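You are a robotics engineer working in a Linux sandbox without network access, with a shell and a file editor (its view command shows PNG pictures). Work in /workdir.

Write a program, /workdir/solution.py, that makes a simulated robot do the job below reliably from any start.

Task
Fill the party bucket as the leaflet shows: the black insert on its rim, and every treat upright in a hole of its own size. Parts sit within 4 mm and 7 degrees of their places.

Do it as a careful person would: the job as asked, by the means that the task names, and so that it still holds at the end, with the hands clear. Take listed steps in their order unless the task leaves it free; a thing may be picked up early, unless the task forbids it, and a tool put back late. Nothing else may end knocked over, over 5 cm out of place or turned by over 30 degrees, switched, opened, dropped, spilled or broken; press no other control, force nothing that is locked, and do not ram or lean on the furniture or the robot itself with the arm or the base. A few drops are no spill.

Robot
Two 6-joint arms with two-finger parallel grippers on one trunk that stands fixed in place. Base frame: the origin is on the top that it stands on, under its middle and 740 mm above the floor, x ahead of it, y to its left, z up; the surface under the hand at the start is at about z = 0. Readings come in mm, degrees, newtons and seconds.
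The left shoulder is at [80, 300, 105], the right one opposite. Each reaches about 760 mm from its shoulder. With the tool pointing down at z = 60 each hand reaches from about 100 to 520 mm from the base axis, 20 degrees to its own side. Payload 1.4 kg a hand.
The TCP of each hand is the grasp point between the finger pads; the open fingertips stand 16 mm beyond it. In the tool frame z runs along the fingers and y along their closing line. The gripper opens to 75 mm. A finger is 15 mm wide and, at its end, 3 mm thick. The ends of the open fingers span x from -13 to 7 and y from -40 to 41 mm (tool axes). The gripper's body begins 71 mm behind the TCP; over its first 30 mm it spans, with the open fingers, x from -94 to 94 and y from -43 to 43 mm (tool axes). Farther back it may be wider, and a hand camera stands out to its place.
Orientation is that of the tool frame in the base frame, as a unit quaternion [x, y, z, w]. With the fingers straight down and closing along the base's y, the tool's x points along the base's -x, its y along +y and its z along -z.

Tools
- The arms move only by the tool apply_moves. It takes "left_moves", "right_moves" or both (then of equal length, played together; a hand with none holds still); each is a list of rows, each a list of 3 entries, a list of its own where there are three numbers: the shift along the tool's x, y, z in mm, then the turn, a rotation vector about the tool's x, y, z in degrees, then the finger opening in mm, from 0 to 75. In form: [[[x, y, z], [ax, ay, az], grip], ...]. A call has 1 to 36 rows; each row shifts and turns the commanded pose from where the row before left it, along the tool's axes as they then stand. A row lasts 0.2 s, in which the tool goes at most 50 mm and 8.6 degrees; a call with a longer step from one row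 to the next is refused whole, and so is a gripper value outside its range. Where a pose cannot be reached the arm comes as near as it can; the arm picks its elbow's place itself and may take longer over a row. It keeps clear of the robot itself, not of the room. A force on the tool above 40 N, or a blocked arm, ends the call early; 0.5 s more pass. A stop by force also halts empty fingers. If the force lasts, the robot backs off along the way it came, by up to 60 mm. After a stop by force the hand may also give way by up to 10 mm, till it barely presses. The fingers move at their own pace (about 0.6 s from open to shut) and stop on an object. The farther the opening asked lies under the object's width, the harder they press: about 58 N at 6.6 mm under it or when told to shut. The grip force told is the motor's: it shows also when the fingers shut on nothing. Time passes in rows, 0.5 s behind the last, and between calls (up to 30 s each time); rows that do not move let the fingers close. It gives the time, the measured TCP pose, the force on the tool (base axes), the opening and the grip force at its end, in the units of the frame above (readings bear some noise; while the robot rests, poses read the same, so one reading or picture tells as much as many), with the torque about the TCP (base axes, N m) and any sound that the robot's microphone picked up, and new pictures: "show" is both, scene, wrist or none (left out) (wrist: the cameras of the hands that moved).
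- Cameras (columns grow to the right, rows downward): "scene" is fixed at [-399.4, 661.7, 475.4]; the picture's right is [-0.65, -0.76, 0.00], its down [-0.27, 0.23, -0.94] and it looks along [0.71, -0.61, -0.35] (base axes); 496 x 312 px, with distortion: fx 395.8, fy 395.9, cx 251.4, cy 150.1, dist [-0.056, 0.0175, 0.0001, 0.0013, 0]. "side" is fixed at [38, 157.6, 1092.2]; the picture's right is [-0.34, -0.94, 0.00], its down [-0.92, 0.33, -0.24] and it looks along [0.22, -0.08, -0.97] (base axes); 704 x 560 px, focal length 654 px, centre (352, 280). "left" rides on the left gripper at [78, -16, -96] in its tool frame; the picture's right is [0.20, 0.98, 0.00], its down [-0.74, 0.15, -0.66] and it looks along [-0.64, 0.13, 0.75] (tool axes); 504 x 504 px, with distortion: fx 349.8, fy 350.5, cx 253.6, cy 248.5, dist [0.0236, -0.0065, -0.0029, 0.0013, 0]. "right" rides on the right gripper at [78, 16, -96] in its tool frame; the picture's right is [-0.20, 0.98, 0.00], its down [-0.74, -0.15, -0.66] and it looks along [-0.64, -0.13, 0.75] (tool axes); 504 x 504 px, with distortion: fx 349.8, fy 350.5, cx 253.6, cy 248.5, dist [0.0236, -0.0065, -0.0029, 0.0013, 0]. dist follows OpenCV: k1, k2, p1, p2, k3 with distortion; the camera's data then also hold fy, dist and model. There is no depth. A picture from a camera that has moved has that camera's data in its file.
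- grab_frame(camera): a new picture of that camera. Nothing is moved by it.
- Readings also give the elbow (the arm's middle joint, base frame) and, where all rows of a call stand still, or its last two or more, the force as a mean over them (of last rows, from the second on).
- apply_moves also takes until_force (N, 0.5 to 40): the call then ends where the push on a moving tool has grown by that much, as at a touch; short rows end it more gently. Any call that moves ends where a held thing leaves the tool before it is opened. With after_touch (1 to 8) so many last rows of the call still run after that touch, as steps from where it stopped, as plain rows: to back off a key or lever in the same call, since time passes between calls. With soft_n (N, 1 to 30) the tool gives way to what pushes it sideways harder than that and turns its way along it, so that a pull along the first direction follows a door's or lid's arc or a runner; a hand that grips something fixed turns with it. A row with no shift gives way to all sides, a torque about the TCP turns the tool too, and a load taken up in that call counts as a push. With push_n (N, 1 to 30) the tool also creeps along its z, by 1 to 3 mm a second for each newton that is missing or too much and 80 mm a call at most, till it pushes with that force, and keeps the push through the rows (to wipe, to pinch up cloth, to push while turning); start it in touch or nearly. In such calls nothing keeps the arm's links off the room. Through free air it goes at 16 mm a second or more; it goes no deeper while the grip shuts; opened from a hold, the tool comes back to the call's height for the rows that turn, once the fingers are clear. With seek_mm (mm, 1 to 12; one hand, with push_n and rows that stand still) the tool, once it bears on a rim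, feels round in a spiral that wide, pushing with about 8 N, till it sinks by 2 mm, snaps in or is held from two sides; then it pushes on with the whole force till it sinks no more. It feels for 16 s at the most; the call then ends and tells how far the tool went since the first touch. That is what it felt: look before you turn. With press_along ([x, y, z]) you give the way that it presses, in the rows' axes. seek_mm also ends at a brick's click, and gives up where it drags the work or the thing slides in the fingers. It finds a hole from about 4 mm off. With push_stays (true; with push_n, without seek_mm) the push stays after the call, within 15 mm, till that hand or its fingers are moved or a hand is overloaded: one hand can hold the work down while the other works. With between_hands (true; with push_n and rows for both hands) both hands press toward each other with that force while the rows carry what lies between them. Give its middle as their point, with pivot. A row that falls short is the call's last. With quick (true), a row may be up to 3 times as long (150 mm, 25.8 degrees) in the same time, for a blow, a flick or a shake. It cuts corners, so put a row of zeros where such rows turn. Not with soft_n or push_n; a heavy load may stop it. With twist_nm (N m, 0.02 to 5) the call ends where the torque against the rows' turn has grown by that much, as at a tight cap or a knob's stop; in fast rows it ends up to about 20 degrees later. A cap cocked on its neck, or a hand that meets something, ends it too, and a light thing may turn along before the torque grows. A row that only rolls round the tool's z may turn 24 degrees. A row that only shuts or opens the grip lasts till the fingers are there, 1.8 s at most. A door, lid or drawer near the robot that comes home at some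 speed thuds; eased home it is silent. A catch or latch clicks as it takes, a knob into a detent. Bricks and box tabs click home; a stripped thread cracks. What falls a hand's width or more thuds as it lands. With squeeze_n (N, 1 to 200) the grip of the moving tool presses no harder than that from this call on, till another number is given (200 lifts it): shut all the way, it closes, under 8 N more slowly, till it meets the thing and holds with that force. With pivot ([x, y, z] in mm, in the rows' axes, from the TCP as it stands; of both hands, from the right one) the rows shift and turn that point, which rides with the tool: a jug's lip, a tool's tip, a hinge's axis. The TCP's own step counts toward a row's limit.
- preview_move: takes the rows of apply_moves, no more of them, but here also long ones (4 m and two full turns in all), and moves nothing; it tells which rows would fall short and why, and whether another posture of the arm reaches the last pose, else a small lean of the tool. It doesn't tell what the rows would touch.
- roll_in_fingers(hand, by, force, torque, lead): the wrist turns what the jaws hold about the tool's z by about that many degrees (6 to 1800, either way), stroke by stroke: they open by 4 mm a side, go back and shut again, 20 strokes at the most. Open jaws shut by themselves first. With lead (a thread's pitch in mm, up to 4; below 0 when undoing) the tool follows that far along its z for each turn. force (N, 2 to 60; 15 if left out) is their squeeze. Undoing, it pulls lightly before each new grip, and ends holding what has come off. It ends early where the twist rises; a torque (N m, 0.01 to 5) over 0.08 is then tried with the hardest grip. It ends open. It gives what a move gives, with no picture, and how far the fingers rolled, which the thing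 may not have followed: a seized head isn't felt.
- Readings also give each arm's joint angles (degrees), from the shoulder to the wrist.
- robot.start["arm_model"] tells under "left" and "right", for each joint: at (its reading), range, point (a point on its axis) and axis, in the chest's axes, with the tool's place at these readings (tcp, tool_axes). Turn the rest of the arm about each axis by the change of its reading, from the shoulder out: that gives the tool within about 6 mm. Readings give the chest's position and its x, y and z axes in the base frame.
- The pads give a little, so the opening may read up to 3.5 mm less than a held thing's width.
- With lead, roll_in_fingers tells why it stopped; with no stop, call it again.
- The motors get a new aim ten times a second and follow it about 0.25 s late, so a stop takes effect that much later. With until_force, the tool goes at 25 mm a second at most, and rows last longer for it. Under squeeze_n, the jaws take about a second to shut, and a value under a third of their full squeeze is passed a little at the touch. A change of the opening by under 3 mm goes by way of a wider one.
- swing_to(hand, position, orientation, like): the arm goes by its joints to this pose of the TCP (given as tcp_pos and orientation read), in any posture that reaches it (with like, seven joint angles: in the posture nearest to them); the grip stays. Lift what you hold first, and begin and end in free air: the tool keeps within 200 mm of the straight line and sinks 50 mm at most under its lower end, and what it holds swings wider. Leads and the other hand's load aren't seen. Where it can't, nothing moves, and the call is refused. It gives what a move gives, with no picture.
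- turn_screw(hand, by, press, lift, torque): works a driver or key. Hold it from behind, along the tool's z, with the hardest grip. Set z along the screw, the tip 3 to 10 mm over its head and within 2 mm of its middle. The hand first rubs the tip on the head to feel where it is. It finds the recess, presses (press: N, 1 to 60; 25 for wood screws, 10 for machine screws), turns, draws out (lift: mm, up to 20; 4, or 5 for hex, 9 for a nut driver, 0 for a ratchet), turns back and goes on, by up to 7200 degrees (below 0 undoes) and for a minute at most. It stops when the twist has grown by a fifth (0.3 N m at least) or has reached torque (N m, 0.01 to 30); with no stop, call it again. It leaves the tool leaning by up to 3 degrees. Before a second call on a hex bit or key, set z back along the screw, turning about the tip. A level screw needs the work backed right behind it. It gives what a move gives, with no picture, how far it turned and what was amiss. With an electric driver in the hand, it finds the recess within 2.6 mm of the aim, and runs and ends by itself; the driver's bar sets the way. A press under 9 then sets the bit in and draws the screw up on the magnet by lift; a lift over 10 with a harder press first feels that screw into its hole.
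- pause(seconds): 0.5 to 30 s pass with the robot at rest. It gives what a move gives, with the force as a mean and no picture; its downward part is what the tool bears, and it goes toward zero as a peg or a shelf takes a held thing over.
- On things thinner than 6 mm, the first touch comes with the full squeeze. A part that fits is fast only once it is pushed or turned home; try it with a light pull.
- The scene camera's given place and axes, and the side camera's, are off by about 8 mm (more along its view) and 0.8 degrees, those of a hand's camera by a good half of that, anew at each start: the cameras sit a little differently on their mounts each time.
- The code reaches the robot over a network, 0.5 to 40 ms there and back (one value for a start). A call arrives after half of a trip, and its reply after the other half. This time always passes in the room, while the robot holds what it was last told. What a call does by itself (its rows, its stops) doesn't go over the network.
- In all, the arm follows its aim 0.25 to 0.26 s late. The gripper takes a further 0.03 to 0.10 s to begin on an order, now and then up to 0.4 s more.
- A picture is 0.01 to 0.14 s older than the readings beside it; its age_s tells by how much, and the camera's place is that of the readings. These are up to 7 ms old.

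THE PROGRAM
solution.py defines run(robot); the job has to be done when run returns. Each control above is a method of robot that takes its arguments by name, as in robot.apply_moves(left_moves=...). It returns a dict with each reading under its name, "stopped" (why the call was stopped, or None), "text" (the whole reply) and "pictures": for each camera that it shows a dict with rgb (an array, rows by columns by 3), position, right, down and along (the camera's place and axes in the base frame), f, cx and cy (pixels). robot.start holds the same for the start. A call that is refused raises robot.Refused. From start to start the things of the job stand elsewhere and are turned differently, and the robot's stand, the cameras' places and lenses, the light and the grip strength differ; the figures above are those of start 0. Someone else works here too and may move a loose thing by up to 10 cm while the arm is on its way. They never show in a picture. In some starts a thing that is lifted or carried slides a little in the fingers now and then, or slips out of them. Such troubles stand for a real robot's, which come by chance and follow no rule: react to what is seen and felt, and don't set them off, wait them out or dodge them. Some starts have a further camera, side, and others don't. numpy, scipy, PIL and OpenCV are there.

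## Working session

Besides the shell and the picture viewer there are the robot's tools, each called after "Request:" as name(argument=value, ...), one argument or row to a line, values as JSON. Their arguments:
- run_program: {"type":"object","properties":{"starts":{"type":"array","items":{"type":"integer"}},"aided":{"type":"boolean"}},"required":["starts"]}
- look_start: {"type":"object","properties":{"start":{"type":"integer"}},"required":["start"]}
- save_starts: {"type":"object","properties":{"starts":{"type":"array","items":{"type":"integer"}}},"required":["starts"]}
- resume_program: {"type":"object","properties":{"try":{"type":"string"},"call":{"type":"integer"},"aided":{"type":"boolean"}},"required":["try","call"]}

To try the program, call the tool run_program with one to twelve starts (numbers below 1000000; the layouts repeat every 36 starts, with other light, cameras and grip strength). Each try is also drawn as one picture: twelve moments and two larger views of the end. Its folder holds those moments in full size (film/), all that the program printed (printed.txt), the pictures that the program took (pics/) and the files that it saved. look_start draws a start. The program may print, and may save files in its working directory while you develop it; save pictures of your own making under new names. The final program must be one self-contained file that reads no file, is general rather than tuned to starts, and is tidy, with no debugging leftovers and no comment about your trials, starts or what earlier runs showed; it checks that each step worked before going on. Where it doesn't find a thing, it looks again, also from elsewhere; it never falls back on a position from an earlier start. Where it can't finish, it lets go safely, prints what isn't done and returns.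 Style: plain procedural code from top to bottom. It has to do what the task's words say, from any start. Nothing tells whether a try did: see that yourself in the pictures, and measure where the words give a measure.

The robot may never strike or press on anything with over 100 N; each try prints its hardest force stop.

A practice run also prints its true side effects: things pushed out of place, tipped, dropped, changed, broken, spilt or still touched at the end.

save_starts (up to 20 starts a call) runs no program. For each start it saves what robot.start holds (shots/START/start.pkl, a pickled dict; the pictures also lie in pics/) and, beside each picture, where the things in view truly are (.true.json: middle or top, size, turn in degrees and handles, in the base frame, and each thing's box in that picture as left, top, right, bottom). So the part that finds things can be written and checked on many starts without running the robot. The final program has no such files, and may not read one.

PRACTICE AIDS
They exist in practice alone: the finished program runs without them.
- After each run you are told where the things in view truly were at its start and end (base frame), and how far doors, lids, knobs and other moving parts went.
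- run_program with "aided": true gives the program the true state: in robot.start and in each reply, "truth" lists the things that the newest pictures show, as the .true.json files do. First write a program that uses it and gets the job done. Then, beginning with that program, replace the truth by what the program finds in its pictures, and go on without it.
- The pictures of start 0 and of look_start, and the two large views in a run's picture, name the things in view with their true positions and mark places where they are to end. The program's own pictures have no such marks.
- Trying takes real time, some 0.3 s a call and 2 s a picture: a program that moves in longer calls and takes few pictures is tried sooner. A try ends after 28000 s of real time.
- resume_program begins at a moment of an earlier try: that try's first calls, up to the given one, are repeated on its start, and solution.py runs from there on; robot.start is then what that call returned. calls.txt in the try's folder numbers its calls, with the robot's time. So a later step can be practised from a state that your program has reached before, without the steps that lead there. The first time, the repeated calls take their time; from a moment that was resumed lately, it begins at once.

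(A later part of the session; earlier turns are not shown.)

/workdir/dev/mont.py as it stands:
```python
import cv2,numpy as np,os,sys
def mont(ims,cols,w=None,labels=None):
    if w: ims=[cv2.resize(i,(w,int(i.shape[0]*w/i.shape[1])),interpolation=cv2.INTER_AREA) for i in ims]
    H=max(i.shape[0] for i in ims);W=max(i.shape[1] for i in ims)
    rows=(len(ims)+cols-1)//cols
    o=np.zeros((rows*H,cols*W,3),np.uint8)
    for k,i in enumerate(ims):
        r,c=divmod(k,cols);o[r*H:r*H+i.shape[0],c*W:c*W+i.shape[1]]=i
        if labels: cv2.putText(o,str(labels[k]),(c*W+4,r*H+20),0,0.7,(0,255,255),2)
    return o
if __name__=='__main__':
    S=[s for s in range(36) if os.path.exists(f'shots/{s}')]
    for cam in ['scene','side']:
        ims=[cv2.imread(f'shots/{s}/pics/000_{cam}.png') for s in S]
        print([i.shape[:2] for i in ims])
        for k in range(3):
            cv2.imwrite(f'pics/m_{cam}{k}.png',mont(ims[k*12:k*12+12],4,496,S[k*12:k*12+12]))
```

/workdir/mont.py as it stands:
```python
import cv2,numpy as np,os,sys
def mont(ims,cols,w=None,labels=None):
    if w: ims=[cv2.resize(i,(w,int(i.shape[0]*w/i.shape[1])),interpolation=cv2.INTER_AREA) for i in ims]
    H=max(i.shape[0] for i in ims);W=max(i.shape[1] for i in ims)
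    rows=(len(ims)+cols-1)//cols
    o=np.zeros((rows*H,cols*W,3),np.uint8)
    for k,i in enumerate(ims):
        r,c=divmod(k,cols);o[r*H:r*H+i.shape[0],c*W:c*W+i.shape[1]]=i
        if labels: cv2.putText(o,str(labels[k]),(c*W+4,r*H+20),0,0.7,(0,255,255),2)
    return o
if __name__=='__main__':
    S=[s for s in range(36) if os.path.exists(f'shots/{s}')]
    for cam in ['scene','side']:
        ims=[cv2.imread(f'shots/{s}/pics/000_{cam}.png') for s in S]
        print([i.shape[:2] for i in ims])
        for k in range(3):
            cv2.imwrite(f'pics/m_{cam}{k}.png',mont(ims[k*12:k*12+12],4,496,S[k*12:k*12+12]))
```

View /workdir/pics/z.png

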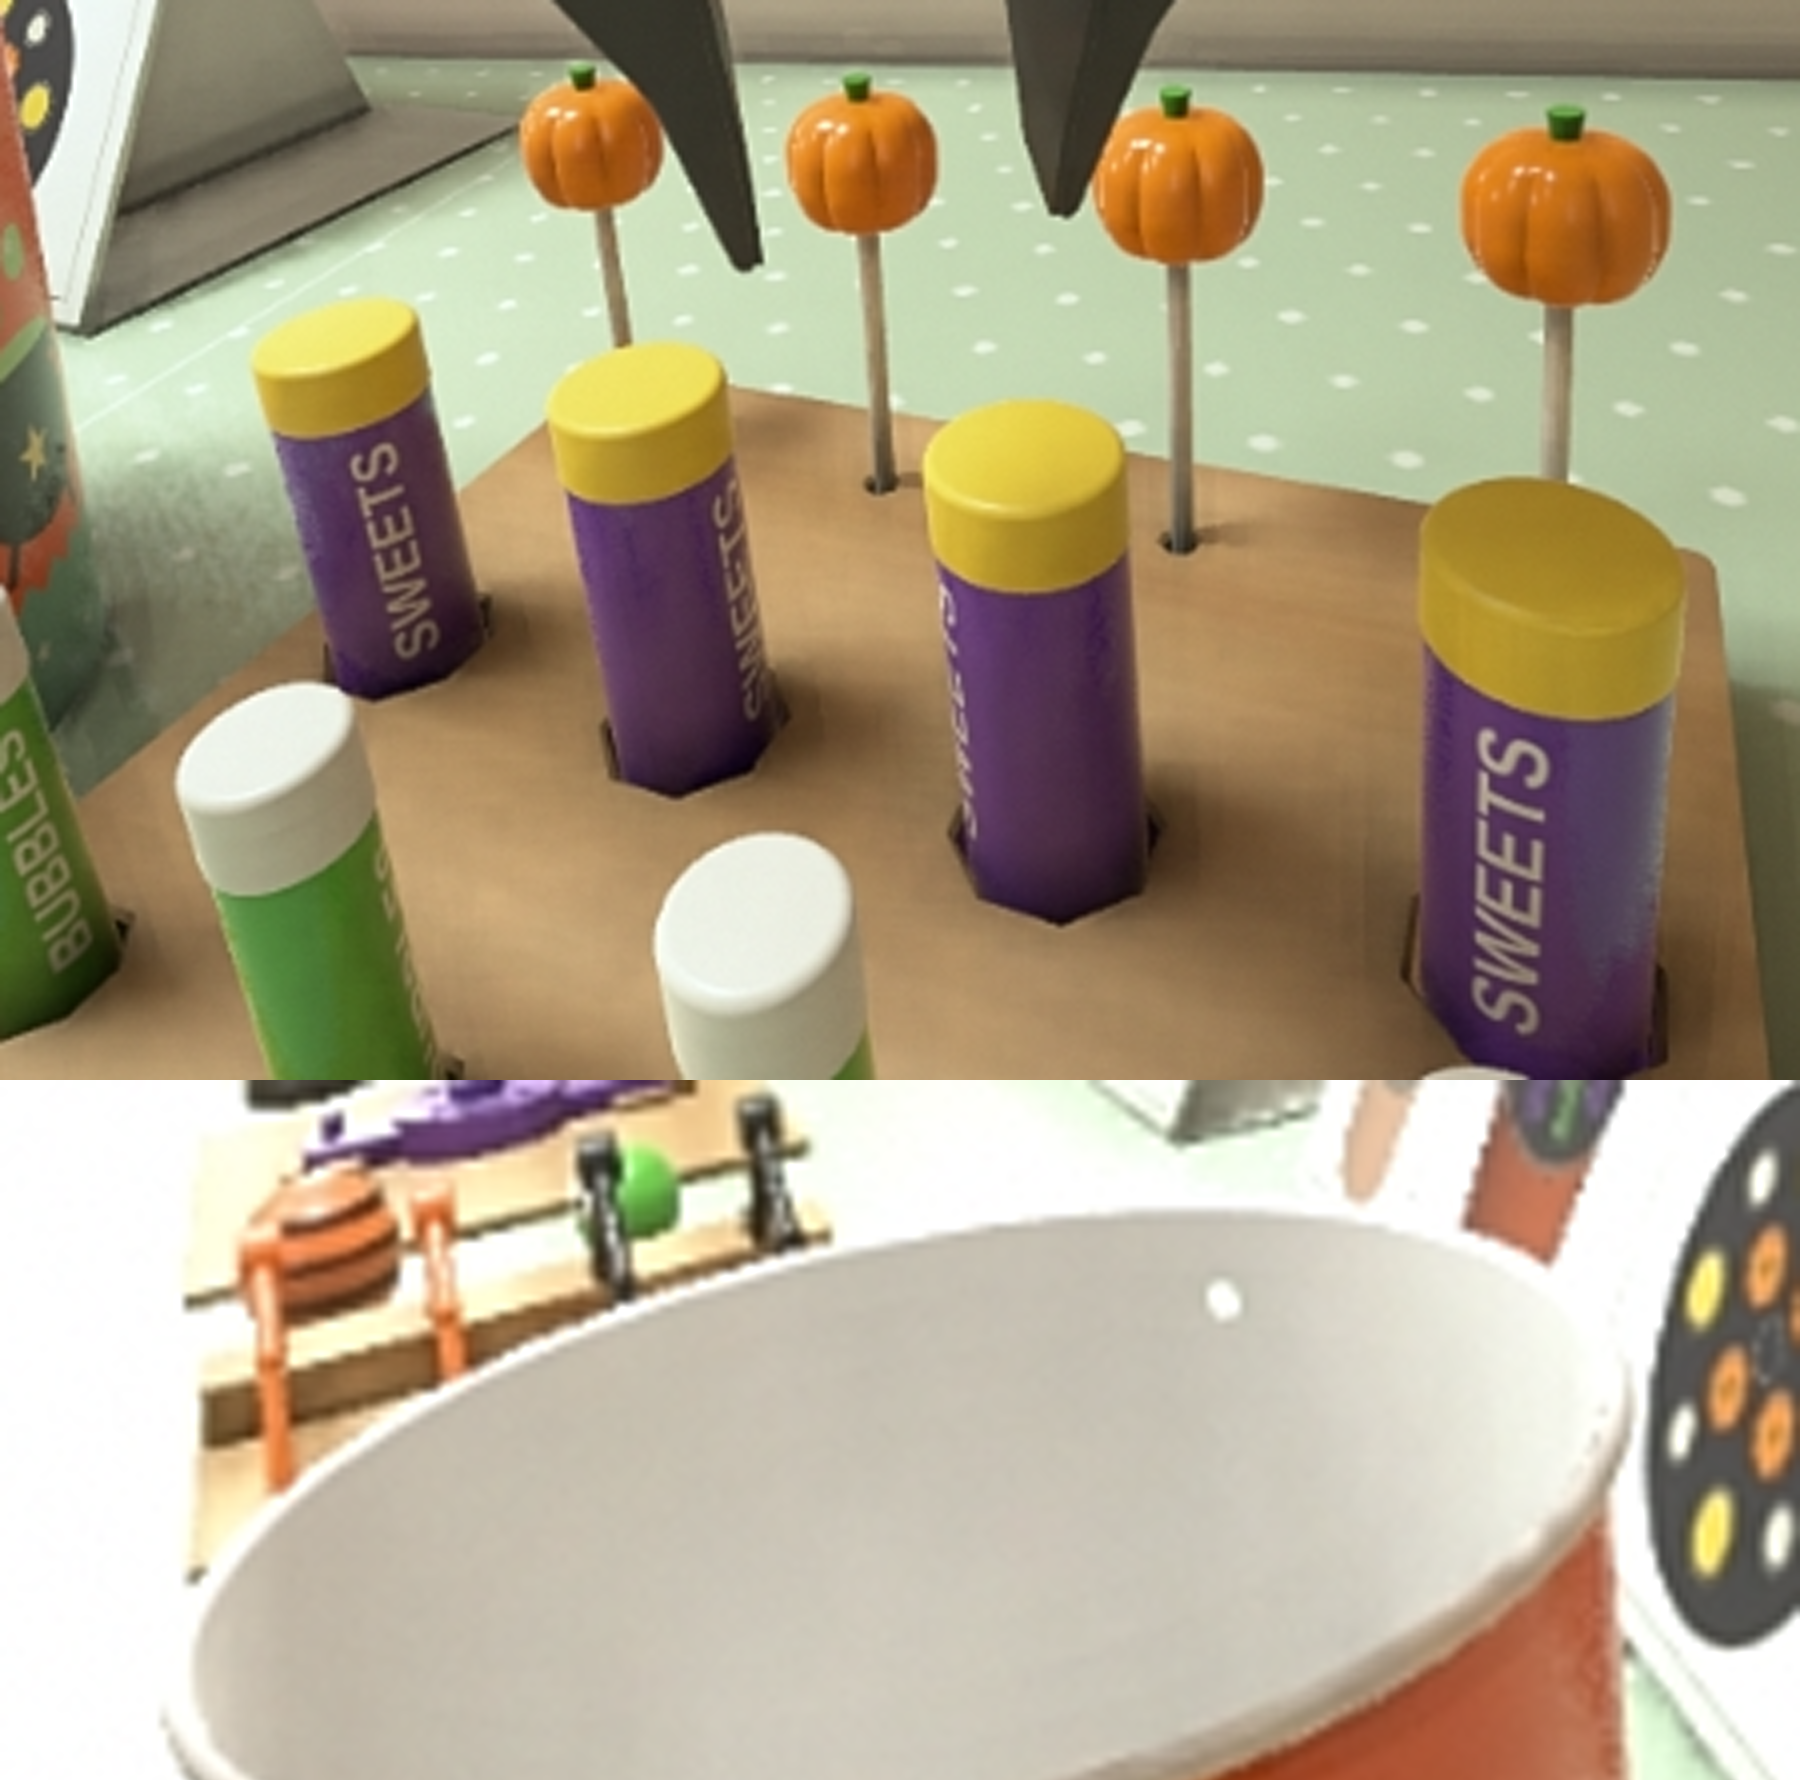

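```bash
cd /workdir && ls && ls dev runs && cat dev/xlib.py dev/vis.py
```

```text
dev
mont.py
pics
runs
shots
solution.py
start0
survey.py
dev:
F.pkl
fing.py
geo1.py
ins1.py
kerr.py
kin.py
mont.py
vis.py
x1.py
x2.py
x3.py
xlib.py

runs:
003_start33
004_start0
005_start1
005_start2
005_start4
005_start6
006_start2
import numpy as np, pickle, time, os
from scipy.spatial.transform import Rotation as Rot
np.set_printoptions(precision=2,suppress=True,linewidth=170)
LOG=[]
def tool_R(az, lean):
    a=np.radians(az); l=np.radians(lean)
    u=np.array([np.cos(a),np.sin(a),0]); z=u*np.sin(l)+np.array([0,0,-np.cos(l)])
    y=np.array([-np.sin(a),np.cos(a),0]); return np.column_stack([np.cross(y,z),y,z])
def pose(r,side):
    return np.array(r[side+'_tcp_pos'],float), Rot.from_quat(r[side+'_orientation']).as_matrix()
def rows_between(p0,R0,p1,R1,grip,step=35,ang=7,nmin=1):
    rv=Rot.from_matrix(R0.T@R1).as_rotvec()
    n=max(nmin,int(np.ceil(np.linalg.norm(p1-p0)/step)),int(np.ceil(np.degrees(np.linalg.norm(rv))/ang)))
    rows=[]
    for k in range(n):
        Rk=R0@Rot.from_rotvec(rv*k/n).as_matrix()
        rows.append([list(map(float,Rk.T@(p1-p0)/n)),list(map(float,np.degrees(rv)/n)),float(grip)])
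    return rows
def call(robot,side,rows,tag='',**kw):
    r=robot.apply_moves(**{side+'_moves':rows},**kw)
    LOG.append(dict(tag=tag,side=side,rows=rows,kw=kw,r=r))
    return r
def save():
    pickle.dump(LOG,open('log.pkl','wb'))
BASE={'left':np.array([60.,300.,0.]),'right':np.array([60.,-300.,0.])}
FORE=np.hypot(245,60); FORE_ANG=np.arctan2(60,245)
def ik(side,p,R):
    """joint angles (own sign convention, radians), margin in degrees"""
    W=p+R@np.array([-44,0,-166.3])-BASE[side]
    q1=np.arctan2(W[...,1],W[...,0]); c,s=np.cos(q1),np.sin(q1)
    a=R[...,:,2]; x=R[...,:,0]; y=R[...,:,1]
    q5=np.arcsin(np.clip(-a[...,0]*s+a[...,1]*c,-1,1))
    psi=np.arctan2(a[...,0]*c+a[...,1]*s,-a[...,2])
    e=np.stack([np.cos(psi)*c,np.cos(psi)*s,np.sin(psi)],-1)
    q6=np.arctan2(-(e*y).sum(-1),-(e*x).sum(-1))
    r=np.hypot(W[...,0],W[...,1])-20-74*np.sin(psi); h=W[...,2]-105+74*np.cos(psi)
    d=np.hypot(r,h)
    bend=np.arccos(np.clip((d*d-264**2-FORE**2)/(2*264*FORE),-1,1))
    q2=np.arctan2(r,h)-np.arctan2(FORE*np.sin(bend),264+FORE*np.cos(bend))
    q3=bend+FORE_ANG
    q4=np.pi-psi-q2-q3
    q=np.degrees(np.stack([q1,q2,q3,q4,q5,q6],-1))
    lo=np.array([-148,-88,FORE_ANG*57.3+8,-88,-88,-118]);hi=np.array([148,118,175,88,88,118])
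    return q,np.minimum(q-lo,hi-q).min(-1)
def path_ok(side,p0,R0,p1,R1,m=2):
    rv=Rot.from_matrix(R0.T@R1).as_rotvec();f=np.linspace(0,1,12)[1:,None]
    return ik(side,p0+f*(p1-p0),R0@Rot.from_rotvec(f*rv).as_matrix())[1].min()>m
def truth(r,name): return [np.array(t['centre']) for t in r['truth'] if t['name']==name]
import numpy as np, cv2, pickle
from scipy.spatial.transform import Rotation as Rot
from scipy.ndimage import map_coordinates
np.set_printoptions(precision=2,suppress=True,linewidth=170)
def camR(p):
    R=np.column_stack([p['right'],p['down'],p['along']]); u,s,v=np.linalg.svd(R); return u@v
def proj(p,X):
    x=X[...,0]/X[...,2]; y=X[...,1]/X[...,2]
    k1,k2,p1,p2,k3=p.get('dist',np.zeros(5)); r=x*x+y*y; g=1+k1*r+k2*r*r+k3*r**3
    xd=x*g+2*p1*x*y+p2*(r+2*x*x); yd=y*g+p1*(r+2*y*y)+2*p2*x*y
    return np.stack([p['f']*xd+p['cx'],p.get('fy',p['f'])*yd+p['cy']],-1)
def Kof(p): return np.array([[p['f'],0,p['cx']],[0,p.get('fy',p['f']),p['cy']],[0,0,1.]])
def rays(p,uv):
    x=cv2.undistortPoints(np.asarray(uv,float).reshape(-1,1,2),Kof(p),np.array(p.get('dist',np.zeros(5)),float)).reshape(-1,2)
    d=np.c_[x,np.ones(len(x))]; return d/np.linalg.norm(d,axis=1,keepdims=True)
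def bgr(p): return cv2.cvtColor(p['rgb'],cv2.COLOR_RGB2BGR)
def samp(im,uv):
    if im.ndim==2: return map_coordinates(im,[uv[...,1],uv[...,0]],order=1,mode='nearest')
    return np.stack([samp(im[...,c],uv) for c in range(im.shape[2])],-1)
def rz(d): return Rot.from_euler('z',d,degrees=True).as_matrix()
def draw(im,uv,k,col,r=1):
    for u in np.reshape(uv,(-1,2)):
        if np.all(np.isfinite(u)) and np.abs(u).max()<5000: cv2.circle(im,(int(round((u[0]+.5)*k-.5)),int(round((u[1]+.5)*k-.5))),r,col,-1)
```

```bash
cd /workdir && cat dev/ins1.py && cat dev/fing.py && cat dev/kerr.py
```

```text
import sys; sys.path.insert(0,'dev')
from vis import *
from xlib import *
from scipy.optimize import least_squares
G0=np.array([60,62,29,12.75,8.75,2.5,2.0,3.0,80,27])
def ring(c,r,z,n):
    a=np.linspace(0,2*np.pi,n,endpoint=False); d=np.c_[np.cos(a),np.sin(a),0*a]
    return np.array([c[0],c[1],z])+r*d,d
def model(g,o,sel=None):
    P=[];D=[];K=[];V=[]
    p,d=ring((0,0),89,0,120); near=((o-p)*d).sum(1)>0
    if sel is not None: near=sel[0]
    p[near,2]-=g[7]
    # plug hides the contrast
    v=p-o; hit=p+v*((-g[9]-p[:,2])/v[:,2])[:,None]
    P.append(p);D.append(d);K.append(np.zeros(120));V.append(~(near&(np.hypot(hit[:,0],hit[:,1])<g[8]+2)))
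    p,d=ring((0,0),g[8],-g[9],120); v=p-o; hit=p+v*((-g[7]-p[:,2])/v[:,2])[:,None]
    P.append(p);D.append(d);K.append(np.zeros(120)+4);V.append((((o-p)*d).sum(1)>0)&(np.hypot(hit[:,0],hit[:,1])>91))
    for k,(off,n) in enumerate(((0,24),(45,24),(45,8))):
        for j in range(4):
            a=np.radians(off+90*j); c=g[k]*np.array([np.cos(a),np.sin(a)])
            p,d=ring(c,g[3+k],-g[6],n); v=o-p; v/=np.linalg.norm(v,axis=1,keepdims=True)
            hid=(v*d).sum(1)*g[6]>v[:,2]*2.0
            if sel is not None: hid=sel[1+k*4+j]
            p=np.where(hid[:,None],p+d*2+[0,0,g[6]],p)
            P.append(p);D.append(d);K.append(np.zeros(n)+1+k);V.append(np.ones(n,bool))
            if sel is None: near=near; S.append(hid)
    if sel is None: S.insert(0,near)
    return np.vstack(P),np.vstack(D),np.concatenate(K),np.concatenate(V)
S=[]
FM={}
def fingermask(L,side):
    g=np.array([cv2.cvtColor(e['r']['pictures'][side]['rgb'],cv2.COLOR_RGB2GRAY) for e in L if e['tag']=='view' and e['side']==side])
    m=(np.percentile(g,85,axis=0)<90); m[:170]=0
    n,lab=cv2.connectedComponents(m.astype(np.uint8)); m=lab==lab[495,250]
    return cv2.dilate(m.astype(np.uint8),np.ones((9,9)))>0
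def measure(p,lum,mask,R,t,g,rng):
    S.clear(); P,D,K,V=model(g,-R.T@t); sel=list(S)
    T=np.c_[-D[:,1],D[:,0],0*K]
    u=proj(p,P@R.T+t); tt=proj(p,(P+T*.1)@R.T+t)-u; tt/=np.linalg.norm(tt,axis=1,keepdims=True); n=np.c_[tt[:,1],-tt[:,0]]
    n*=np.sign(((proj(p,(P+D*.1)@R.T+t)-u)*n).sum(1))[:,None]
    s=np.arange(-rng-1,rng+1.01,.5); uv=u[:,None]+s[None,:,None]*n[:,None]
    pr=sum(samp(lum,uv+tt[:,None]*k) for k in (-1,0,1))/3
    gr=(pr[:,4:]-pr[:,:-4]); s=s[2:-2]
    i=np.clip(gr.argmax(1),1,len(s)-2); a,b,c=[gr[np.arange(len(i)),i+k] for k in (-1,0,1)]
    off=s[i]+.5*np.clip((a-c)/(2*(a-2*b+c)-1e-9),-1,1)
    ok=V&(u.min(1)>4)&(u.max(1)<499)&(samp(mask.astype(float),u)<.01)&(b>0.06*np.sqrt(pr.mean(1))*0+.25)
    return sel,ok,u+off[:,None]*n,n,K
def fit(p,mask,R,t,g=G0):
    lum=np.sqrt(cv2.GaussianBlur(p['rgb'].astype(np.float32).mean(2),(0,0),.6))
    dark=cv2.GaussianBlur((lum<np.sqrt(115)).astype(np.float32),(0,0),3); dark[mask]=.5
    best=(-1e9,)
    pin,_=ring((0,0),82,0,48);pout,_=ring((0,0),97,0,48)
    sh=np.stack(np.meshgrid(np.arange(-50,51,2.),np.arange(-50,51,2.)),-1).reshape(-1,1,2)
    for sc in (.92,.96,1,1.04,1.08):
        a=proj(p,pin@R.T+t*sc)+sh;b=proj(p,pout@R.T+t*sc)+sh
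        ins=(b.min(-1)>0)&(b.max(-1)<503)
        v=((samp(dark,a)-samp(dark,b))*ins).sum(1)
        if v.max()>best[0]: best=(v.max(),sc,sh[v.argmax(),0])
    t=t*best[1]; u=proj(p,t); a,b=rays(p,[u,u+best[2]]); dR=Rot.from_rotvec(np.cross(a,b)).as_matrix(); R=dR@R;t=dR@t
    R0=R.copy()
    for rng in (10,7,5,3,2,2):
        sel,ok,m,n,K=measure(p,lum,mask,R,t,g,rng)
        if rng==10: ok&=(K==0)|(K==4)
        P=model(g,-R.T@t,sel)[0]
        def res(x):
            Rn=R@Rot.from_rotvec(x[:3]).as_matrix()
            return np.r_[((proj(p,P[ok]@Rn.T+t+x[3:])-m[ok])*n[ok]).sum(1),Rot.from_matrix(R0.T@Rn).as_rotvec()*20]
        o=least_squares(res,np.zeros(6),loss='cauchy',f_scale=rng/4); R=R@Rot.from_rotvec(o.x[:3]).as_matrix(); t=t+o.x[3:]
    return dict(R=R,t=t,sel=sel,ok=ok,m=m,n=n,K=K,p=p,med=np.median(np.abs(o.fun)),P=P)
if __name__=='__main__':
    from mont import mont
    g=G0.copy()
    for rep in range(2):
      F=[]
      for s in sys.argv[1:]:
        L=pickle.load(open(f'runs/005_start{s}/log.pkl','rb')); mask=fingermask(L,'left')
        for e in L:
            if e['tag']!='view' or e['side']!='left': continue
            p=e['r']['pictures']['left']; T=[t for t in e['r']['truth'] if t['name']=='treat insert'][0]
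            Rc=camR(p); f=fit(p,mask,Rc.T@rz(T['yaw']),Rc.T@(np.r_[T['centre'][:2],27]-p['position']),g); f['e']=e; f['T']=T; f['s']=s; F.append(f)
      print([round(f['med'],2) for f in F])
      good=[f for f in F if f['med']<.4][::3]
      def res(x):
        out=[]
        for k,f in enumerate(good):
            y=x[10+6*k:16+6*k]; R=f['R']@Rot.from_rotvec(y[:3]).as_matrix(); P=model(x[:10],-f['R'].T@f['t'],f['sel'])[0]; ok=f['ok']
            out.append(((proj(f['p'],P[ok]@R.T+f['t']+y[3:])-f['m'][ok])*f['n'][ok]).sum(1))
        return np.concatenate(out)
      o=least_squares(res,np.r_[g,np.zeros(6*len(good))],loss='cauchy',f_scale=.4,max_nfev=8,x_scale='jac'); g=o.x[:10]; print(g,np.median(np.abs(o.fun)))
    pickle.dump(F,open('dev/F.pkl','wb'))
    ims=[]
    for f in F[::15]:
        im=cv2.resize(bgr(f['p'])[:330],None,fx=2,fy=2); im=(255*(im/255.)**.6).astype(np.uint8); draw(im,proj(f['p'],f['P'][f['ok']]@f['R'].T+f['t']),2,(0,255,0)); ims.append(im)
    cv2.imwrite('pics/a.png',mont(ims,2,800))
import sys,os; sys.path.insert(0,'dev')
from vis import *
from xlib import *
from mont import mont
V0=np.array([[2,3,16],[1,7.6,-8],[1,25.5,-47],[1,25.5,-56],[2,0,16],[-9,0,16],[-60,0,-50.]])
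SEG=[(0,1,10),(1,2,14),(2,3,3),(4,0,1),(5,4,3),(6,5,18)]
def pts(V,gap):
    P=[];T=[]
    for s in (1,-1):
        W=(V+[0,gap/2,0])*[1,s,1]
        for a,b,n in SEG:
            f=(np.arange(n)+.5)/n
            if a==6: f=.3+.7*f
            P.append(W[a]+f[:,None]*(W[b]-W[a])); T.append(np.tile(s*(W[b]-W[a])/np.linalg.norm(W[b]-W[a]),(n,1)))
    return np.vstack(P),np.vstack(T)
groups=[]
NOM={}
def item(r,side):
    p=r['pictures'][side]; pr,Rr=pose(r,side)
    NOM.setdefault(side,[]).append((Rr.T@camR(p),Rr.T@(p['position']-pr)))
    return dict(p=p,gap=r[side+'_finger_gap'],lum=np.sqrt(cv2.GaussianBlur(p['rgb'].astype(np.float32).mean(2),(0,0),.6)))
for s in range(36):
    if not os.path.exists(f'shots/{s}'): continue
    st=pickle.load(open(f'shots/{s}/start.pkl','rb'))
    for side in ('left','right'):
        it=[item(st,side)]
        if s in (1,2,4,6):
            L=pickle.load(open(f'runs/005_start{s}/log.pkl','rb'))
            it+=[item(e['r'],side) for e in L if e['tag']=='fing' and e['side']==side and e['r'][side+'_finger_gap']>50]
            it+=[item(e['r'],side) for e in L if e['tag']=='fing' and e['side']==side and 30<e['r'][side+'_finger_gap']<50]
        groups.append(dict(s=s,side=side,it=it,x=np.zeros(6)))
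for k in NOM: NOM[k]=(Rot.from_matrix([a for a,b in NOM[k]]).mean().as_matrix(),np.mean([b for a,b in NOM[k]],0)); print(k,NOM[k],Rot.from_matrix(NOM[k][0]).as_rotvec(degrees=True))
def uvof(g,it,V,x):
    R,c=NOM[g['side']]; R=Rot.from_rotvec(np.radians(x[3:])).as_matrix()@R
    P,T=pts(V,it['gap']); u=proj(it['p'],(P-c-x[:3])@R); t=proj(it['p'],(P+.1*T-c-x[:3])@R)-u; t/=np.linalg.norm(t,axis=1,keepdims=True)
    return u,np.c_[t[:,1],-t[:,0]]
V=V0.copy(); S=np.r_[3,3,3,.4,.4,.4]
for it_n,rng in enumerate((25,20,15,10,6,4,3,3,2,2,2,2)):
    n=21+6*len(groups); A=np.zeros((n,n)); b=np.zeros(n); allr=[]
    for k,g in enumerate(groups):
        rr=[]
        for it in g['it']:
            u,nn=uvof(g,it,V,g['x']); s=np.arange(-rng-1,rng+1.01,.5)
            pr=samp(it['lum'],u[:,None]+s[None,:,None]*nn[:,None]); gr=(pr[:,4:]-pr[:,:-4])*(pr[:,:-4]<11); s=s[2:-2]
            i=np.clip(gr.argmax(1),1,len(s)-2); a,bb,c=[gr[np.arange(len(i)),i+j] for j in (-1,0,1)]
            off=s[i]+.5*np.clip((a-c)/(2*(a-2*bb+c)-1e-9),-1,1)
            ok=(bb>.7)&(u.min(1)>3)&(u.max(1)<500)
            w=ok/(1+(off/(rng/4))**2)/.5**2/(1+rng/4)
            J=[]
            for j in range(21): J.append(((uvof(g,it,V+.01*np.eye(21)[j].reshape(7,3),g['x'])[0]-u)*nn).sum(1)/.01*(it_n>2))
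            for j in range(6): J.append(((uvof(g,it,V,g['x']+.01*np.eye(6)[j])[0]-u)*nn).sum(1)/.01)
            J=np.array(J).T; idx=np.r_[0:21,21+6*k:27+6*k]
            A[np.ix_(idx,idx)]+=J.T@(w[:,None]*J); b[idx]+=J.T@(w*off); rr+=list(np.abs(off[ok]))
        idx=np.r_[21+6*k:27+6*k]; A[idx,idx]+=1/S**2; b[idx]-=g['x']/S**2; g['med']=np.median(rr)
    sv=np.full((7,3),4.); sv[3,2]=sv[6,2]=.01; sv=sv.ravel()
    A[np.arange(21),np.arange(21)]+=1/sv**2; b[:21]-=(V-V0).ravel()/sv**2
    d=np.linalg.solve(A,b); V=V+d[:21].reshape(7,3)
    for k,g in enumerate(groups): g['x']=g['x']+d[21+6*k:27+6*k]
print(V, np.round([g['med'] for g in groups],2))
X=np.array([g['x'] for g in groups]);print(X[::2].mean(0),X[1::2].mean(0),X.std(0))
for g in groups:
    if g['s'] in (1,2,4,6): print(g['s'],g['side'],g['x'])
ims=[]
for g in groups[4:6]:
    it=g['it'][2]; im=cv2.resize(bgr(it['p'])[170:],None,fx=2,fy=2); draw(im,uvof(g,it,V,g['x'])[0]-[0,170],2,(0,255,0)); ims.append(im)
cv2.imwrite('pics/z.png',mont(ims,2))
import sys; sys.path.insert(0,'dev')
from vis import *
from xlib import *
from scipy.optimize import least_squares
F=pickle.load(open('dev/F.pkl','rb'))
def Rm(ax,a): return Rot.from_rotvec(np.array(ax,float)*a).as_matrix()
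def fk(side,q):
    q=np.radians(q); R=Rm([0,0,1],q[0]); pts=[BASE[side]]; ax=[np.array([0,0,1.])]
    p=BASE[side]+R@[20,0,105]; pts.append(p); ax.append(R[:,1]); R=R@Rm([0,1,0],q[1])
    p=p+R@[0,0,264]; pts.append(p); ax.append(R[:,1]); R=R@Rm([0,1,0],q[2]-np.pi/2)
    p=p+R@[245,0,60]; pts.append(p); ax.append(R[:,1]); R=R@Rm([0,1,0],q[3]-np.pi/2)
    p=p+R@[0,0,-74]; pts.append(p); ax.append(R[:,0]); R=R@Rm([1,0,0],q[4])
    pts.append(p); ax.append(R[:,2]); R=R@Rm([0,0,1],q[5])
    return p+R@[-44,0,-166.3],R@np.diag([-1.,1,-1]),np.array(pts),np.array(ax)
for s in '1246':
    fs=[f for f in F if f['s']==s and f['med']<.34]
    T=fs[-1]['T']; fs=[f for f in fs if f['T']['centre']==T['centre']]
    Ro=rz(T['yaw']);to=np.r_[T['centre'][:2],27]
    rows=[]
    for f in fs:
        p=f['p'];Rc=camR(p); Rt=Ro@f['R'].T; ct=to-Rt@f['t']
        pr,Rr=pose(f['e']['r'],'left'); q=ik('left',pr,Rr)[0]
        f['q']=q; f['dR']=np.degrees(Rot.from_matrix(Rt@Rc.T).as_rotvec()); f['dc']=ct-p['position']; f['dtcp']=ct+Rt@Rc.T@(pr-p['position'])-pr
        if s in'14': print(s,q.round(0),'rot(world)',f['dR'],'rot(tool)',Rr.T@f['dR'],'cam',f['dc'],'tcp',f['dtcp'])
    a=fk('left',q); print(a[0]-pr,np.abs(a[1]-Rr).max())
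    print(s,'cam in tool',np.mean([pose(f['e']['r'],'left')[1].T@(f['p']['position']-pose(f['e']['r'],'left')[0]) for f in fs],0),np.std([pose(f['e']['r'],'left')[1].T@(f['p']['position']-pose(f['e']['r'],'left')[0]) for f in fs],0))
print('-----')
def grav(q):
    p,R,pts,ax=fk('left',q); g=np.array([0,0,-1.])
    ms=[(1.5,(pts[1]+pts[2])/2,1),(1.0,(pts[2]+pts[3])/2,2),(.45,pts[3],3),(.4,pts[4],4),(.9,p+R@[-40,0,-90],5)]
    return np.array([sum(np.cross(c-pts[j],m*g)@ax[j] for m,c,l in ms if l>=j) for j in range(6)])*9.81e-3
for s in '1246':
    fs=[f for f in F if f['s']==s and f['med']<.34 and 'q' in f]
    T=fs[-1]['T']
    L=pickle.load(open(f'runs/005_start{s}/log.pkl','rb')); L=[e for e in L if e['side']=='left']
    for f in fs:
        k=[i for i,e in enumerate(L) if e['r']['t']==f['e']['r']['t']][0]
        qc=ik('left',*L[k]['cmd'])[0]; f['dq']=np.sign(f['q']-ik('left',*L[k-1]['cmd'])[0]); f['g']=grav(f['q']); f['lag']=qc-f['q']
    for name,sig in (('off',(3,0,0,0)),('off+grav',(3,.3,0,0)),('off+back',(3,0,.3,0)),('all',(3,.3,.3,0)),('off+base',(3,0,0,5))):
        S=np.r_[[sig[0]]*6,[3]*3,[.4]*3,[.4,.4,1,.4],[sig[1]]*6,[sig[2]]*6,[sig[3]]*3]
        def res(y):
            x=y*S; out=[]
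            for f in fs:
                p=f['p']; pr,Rr=fk('left',f['q'])[:2]; Rtc=Rr.T@camR(p); ttc=Rr.T@(p['position']-pr)
                pt,Rt=fk('left',f['q']+x[:6]+x[16:22]*f['g']+x[22:28]*f['dq'])[:2]; pt=pt+x[28:31]
                Rc=Rt@Rot.from_rotvec(np.radians(x[9:12])).as_matrix()@Rtc; c=pt+Rt@(ttc+x[6:9])
                Ro=rz(T['yaw']+x[15]); to=np.r_[T['centre'][:2],27]+x[12:15]
                out+=[np.degrees(Rot.from_matrix(Rc@f['R']@Ro.T).as_rotvec())/.15,(Rc@f['t']+c-to)/.4]
            return np.r_[np.concatenate(out),y]
        o=least_squares(res,np.zeros(31),method='lm'); r=o.fun[:-31].reshape(-1,6)*[.15,.15,.15,.4,.4,.4]; x=o.x*S
        print(s,name,'rms',r.std(0),'\n    off',x[:6],'mount',x[6:12],'obj',x[12:16],*([x[16:22]] if sig[1] else []),*([x[22:28]] if sig[2] else []),*([x[28:]] if sig[3] else []))
    print('lag',np.mean([f['lag'] for f in fs],0),np.std([f['lag'] for f in fs],0))
```

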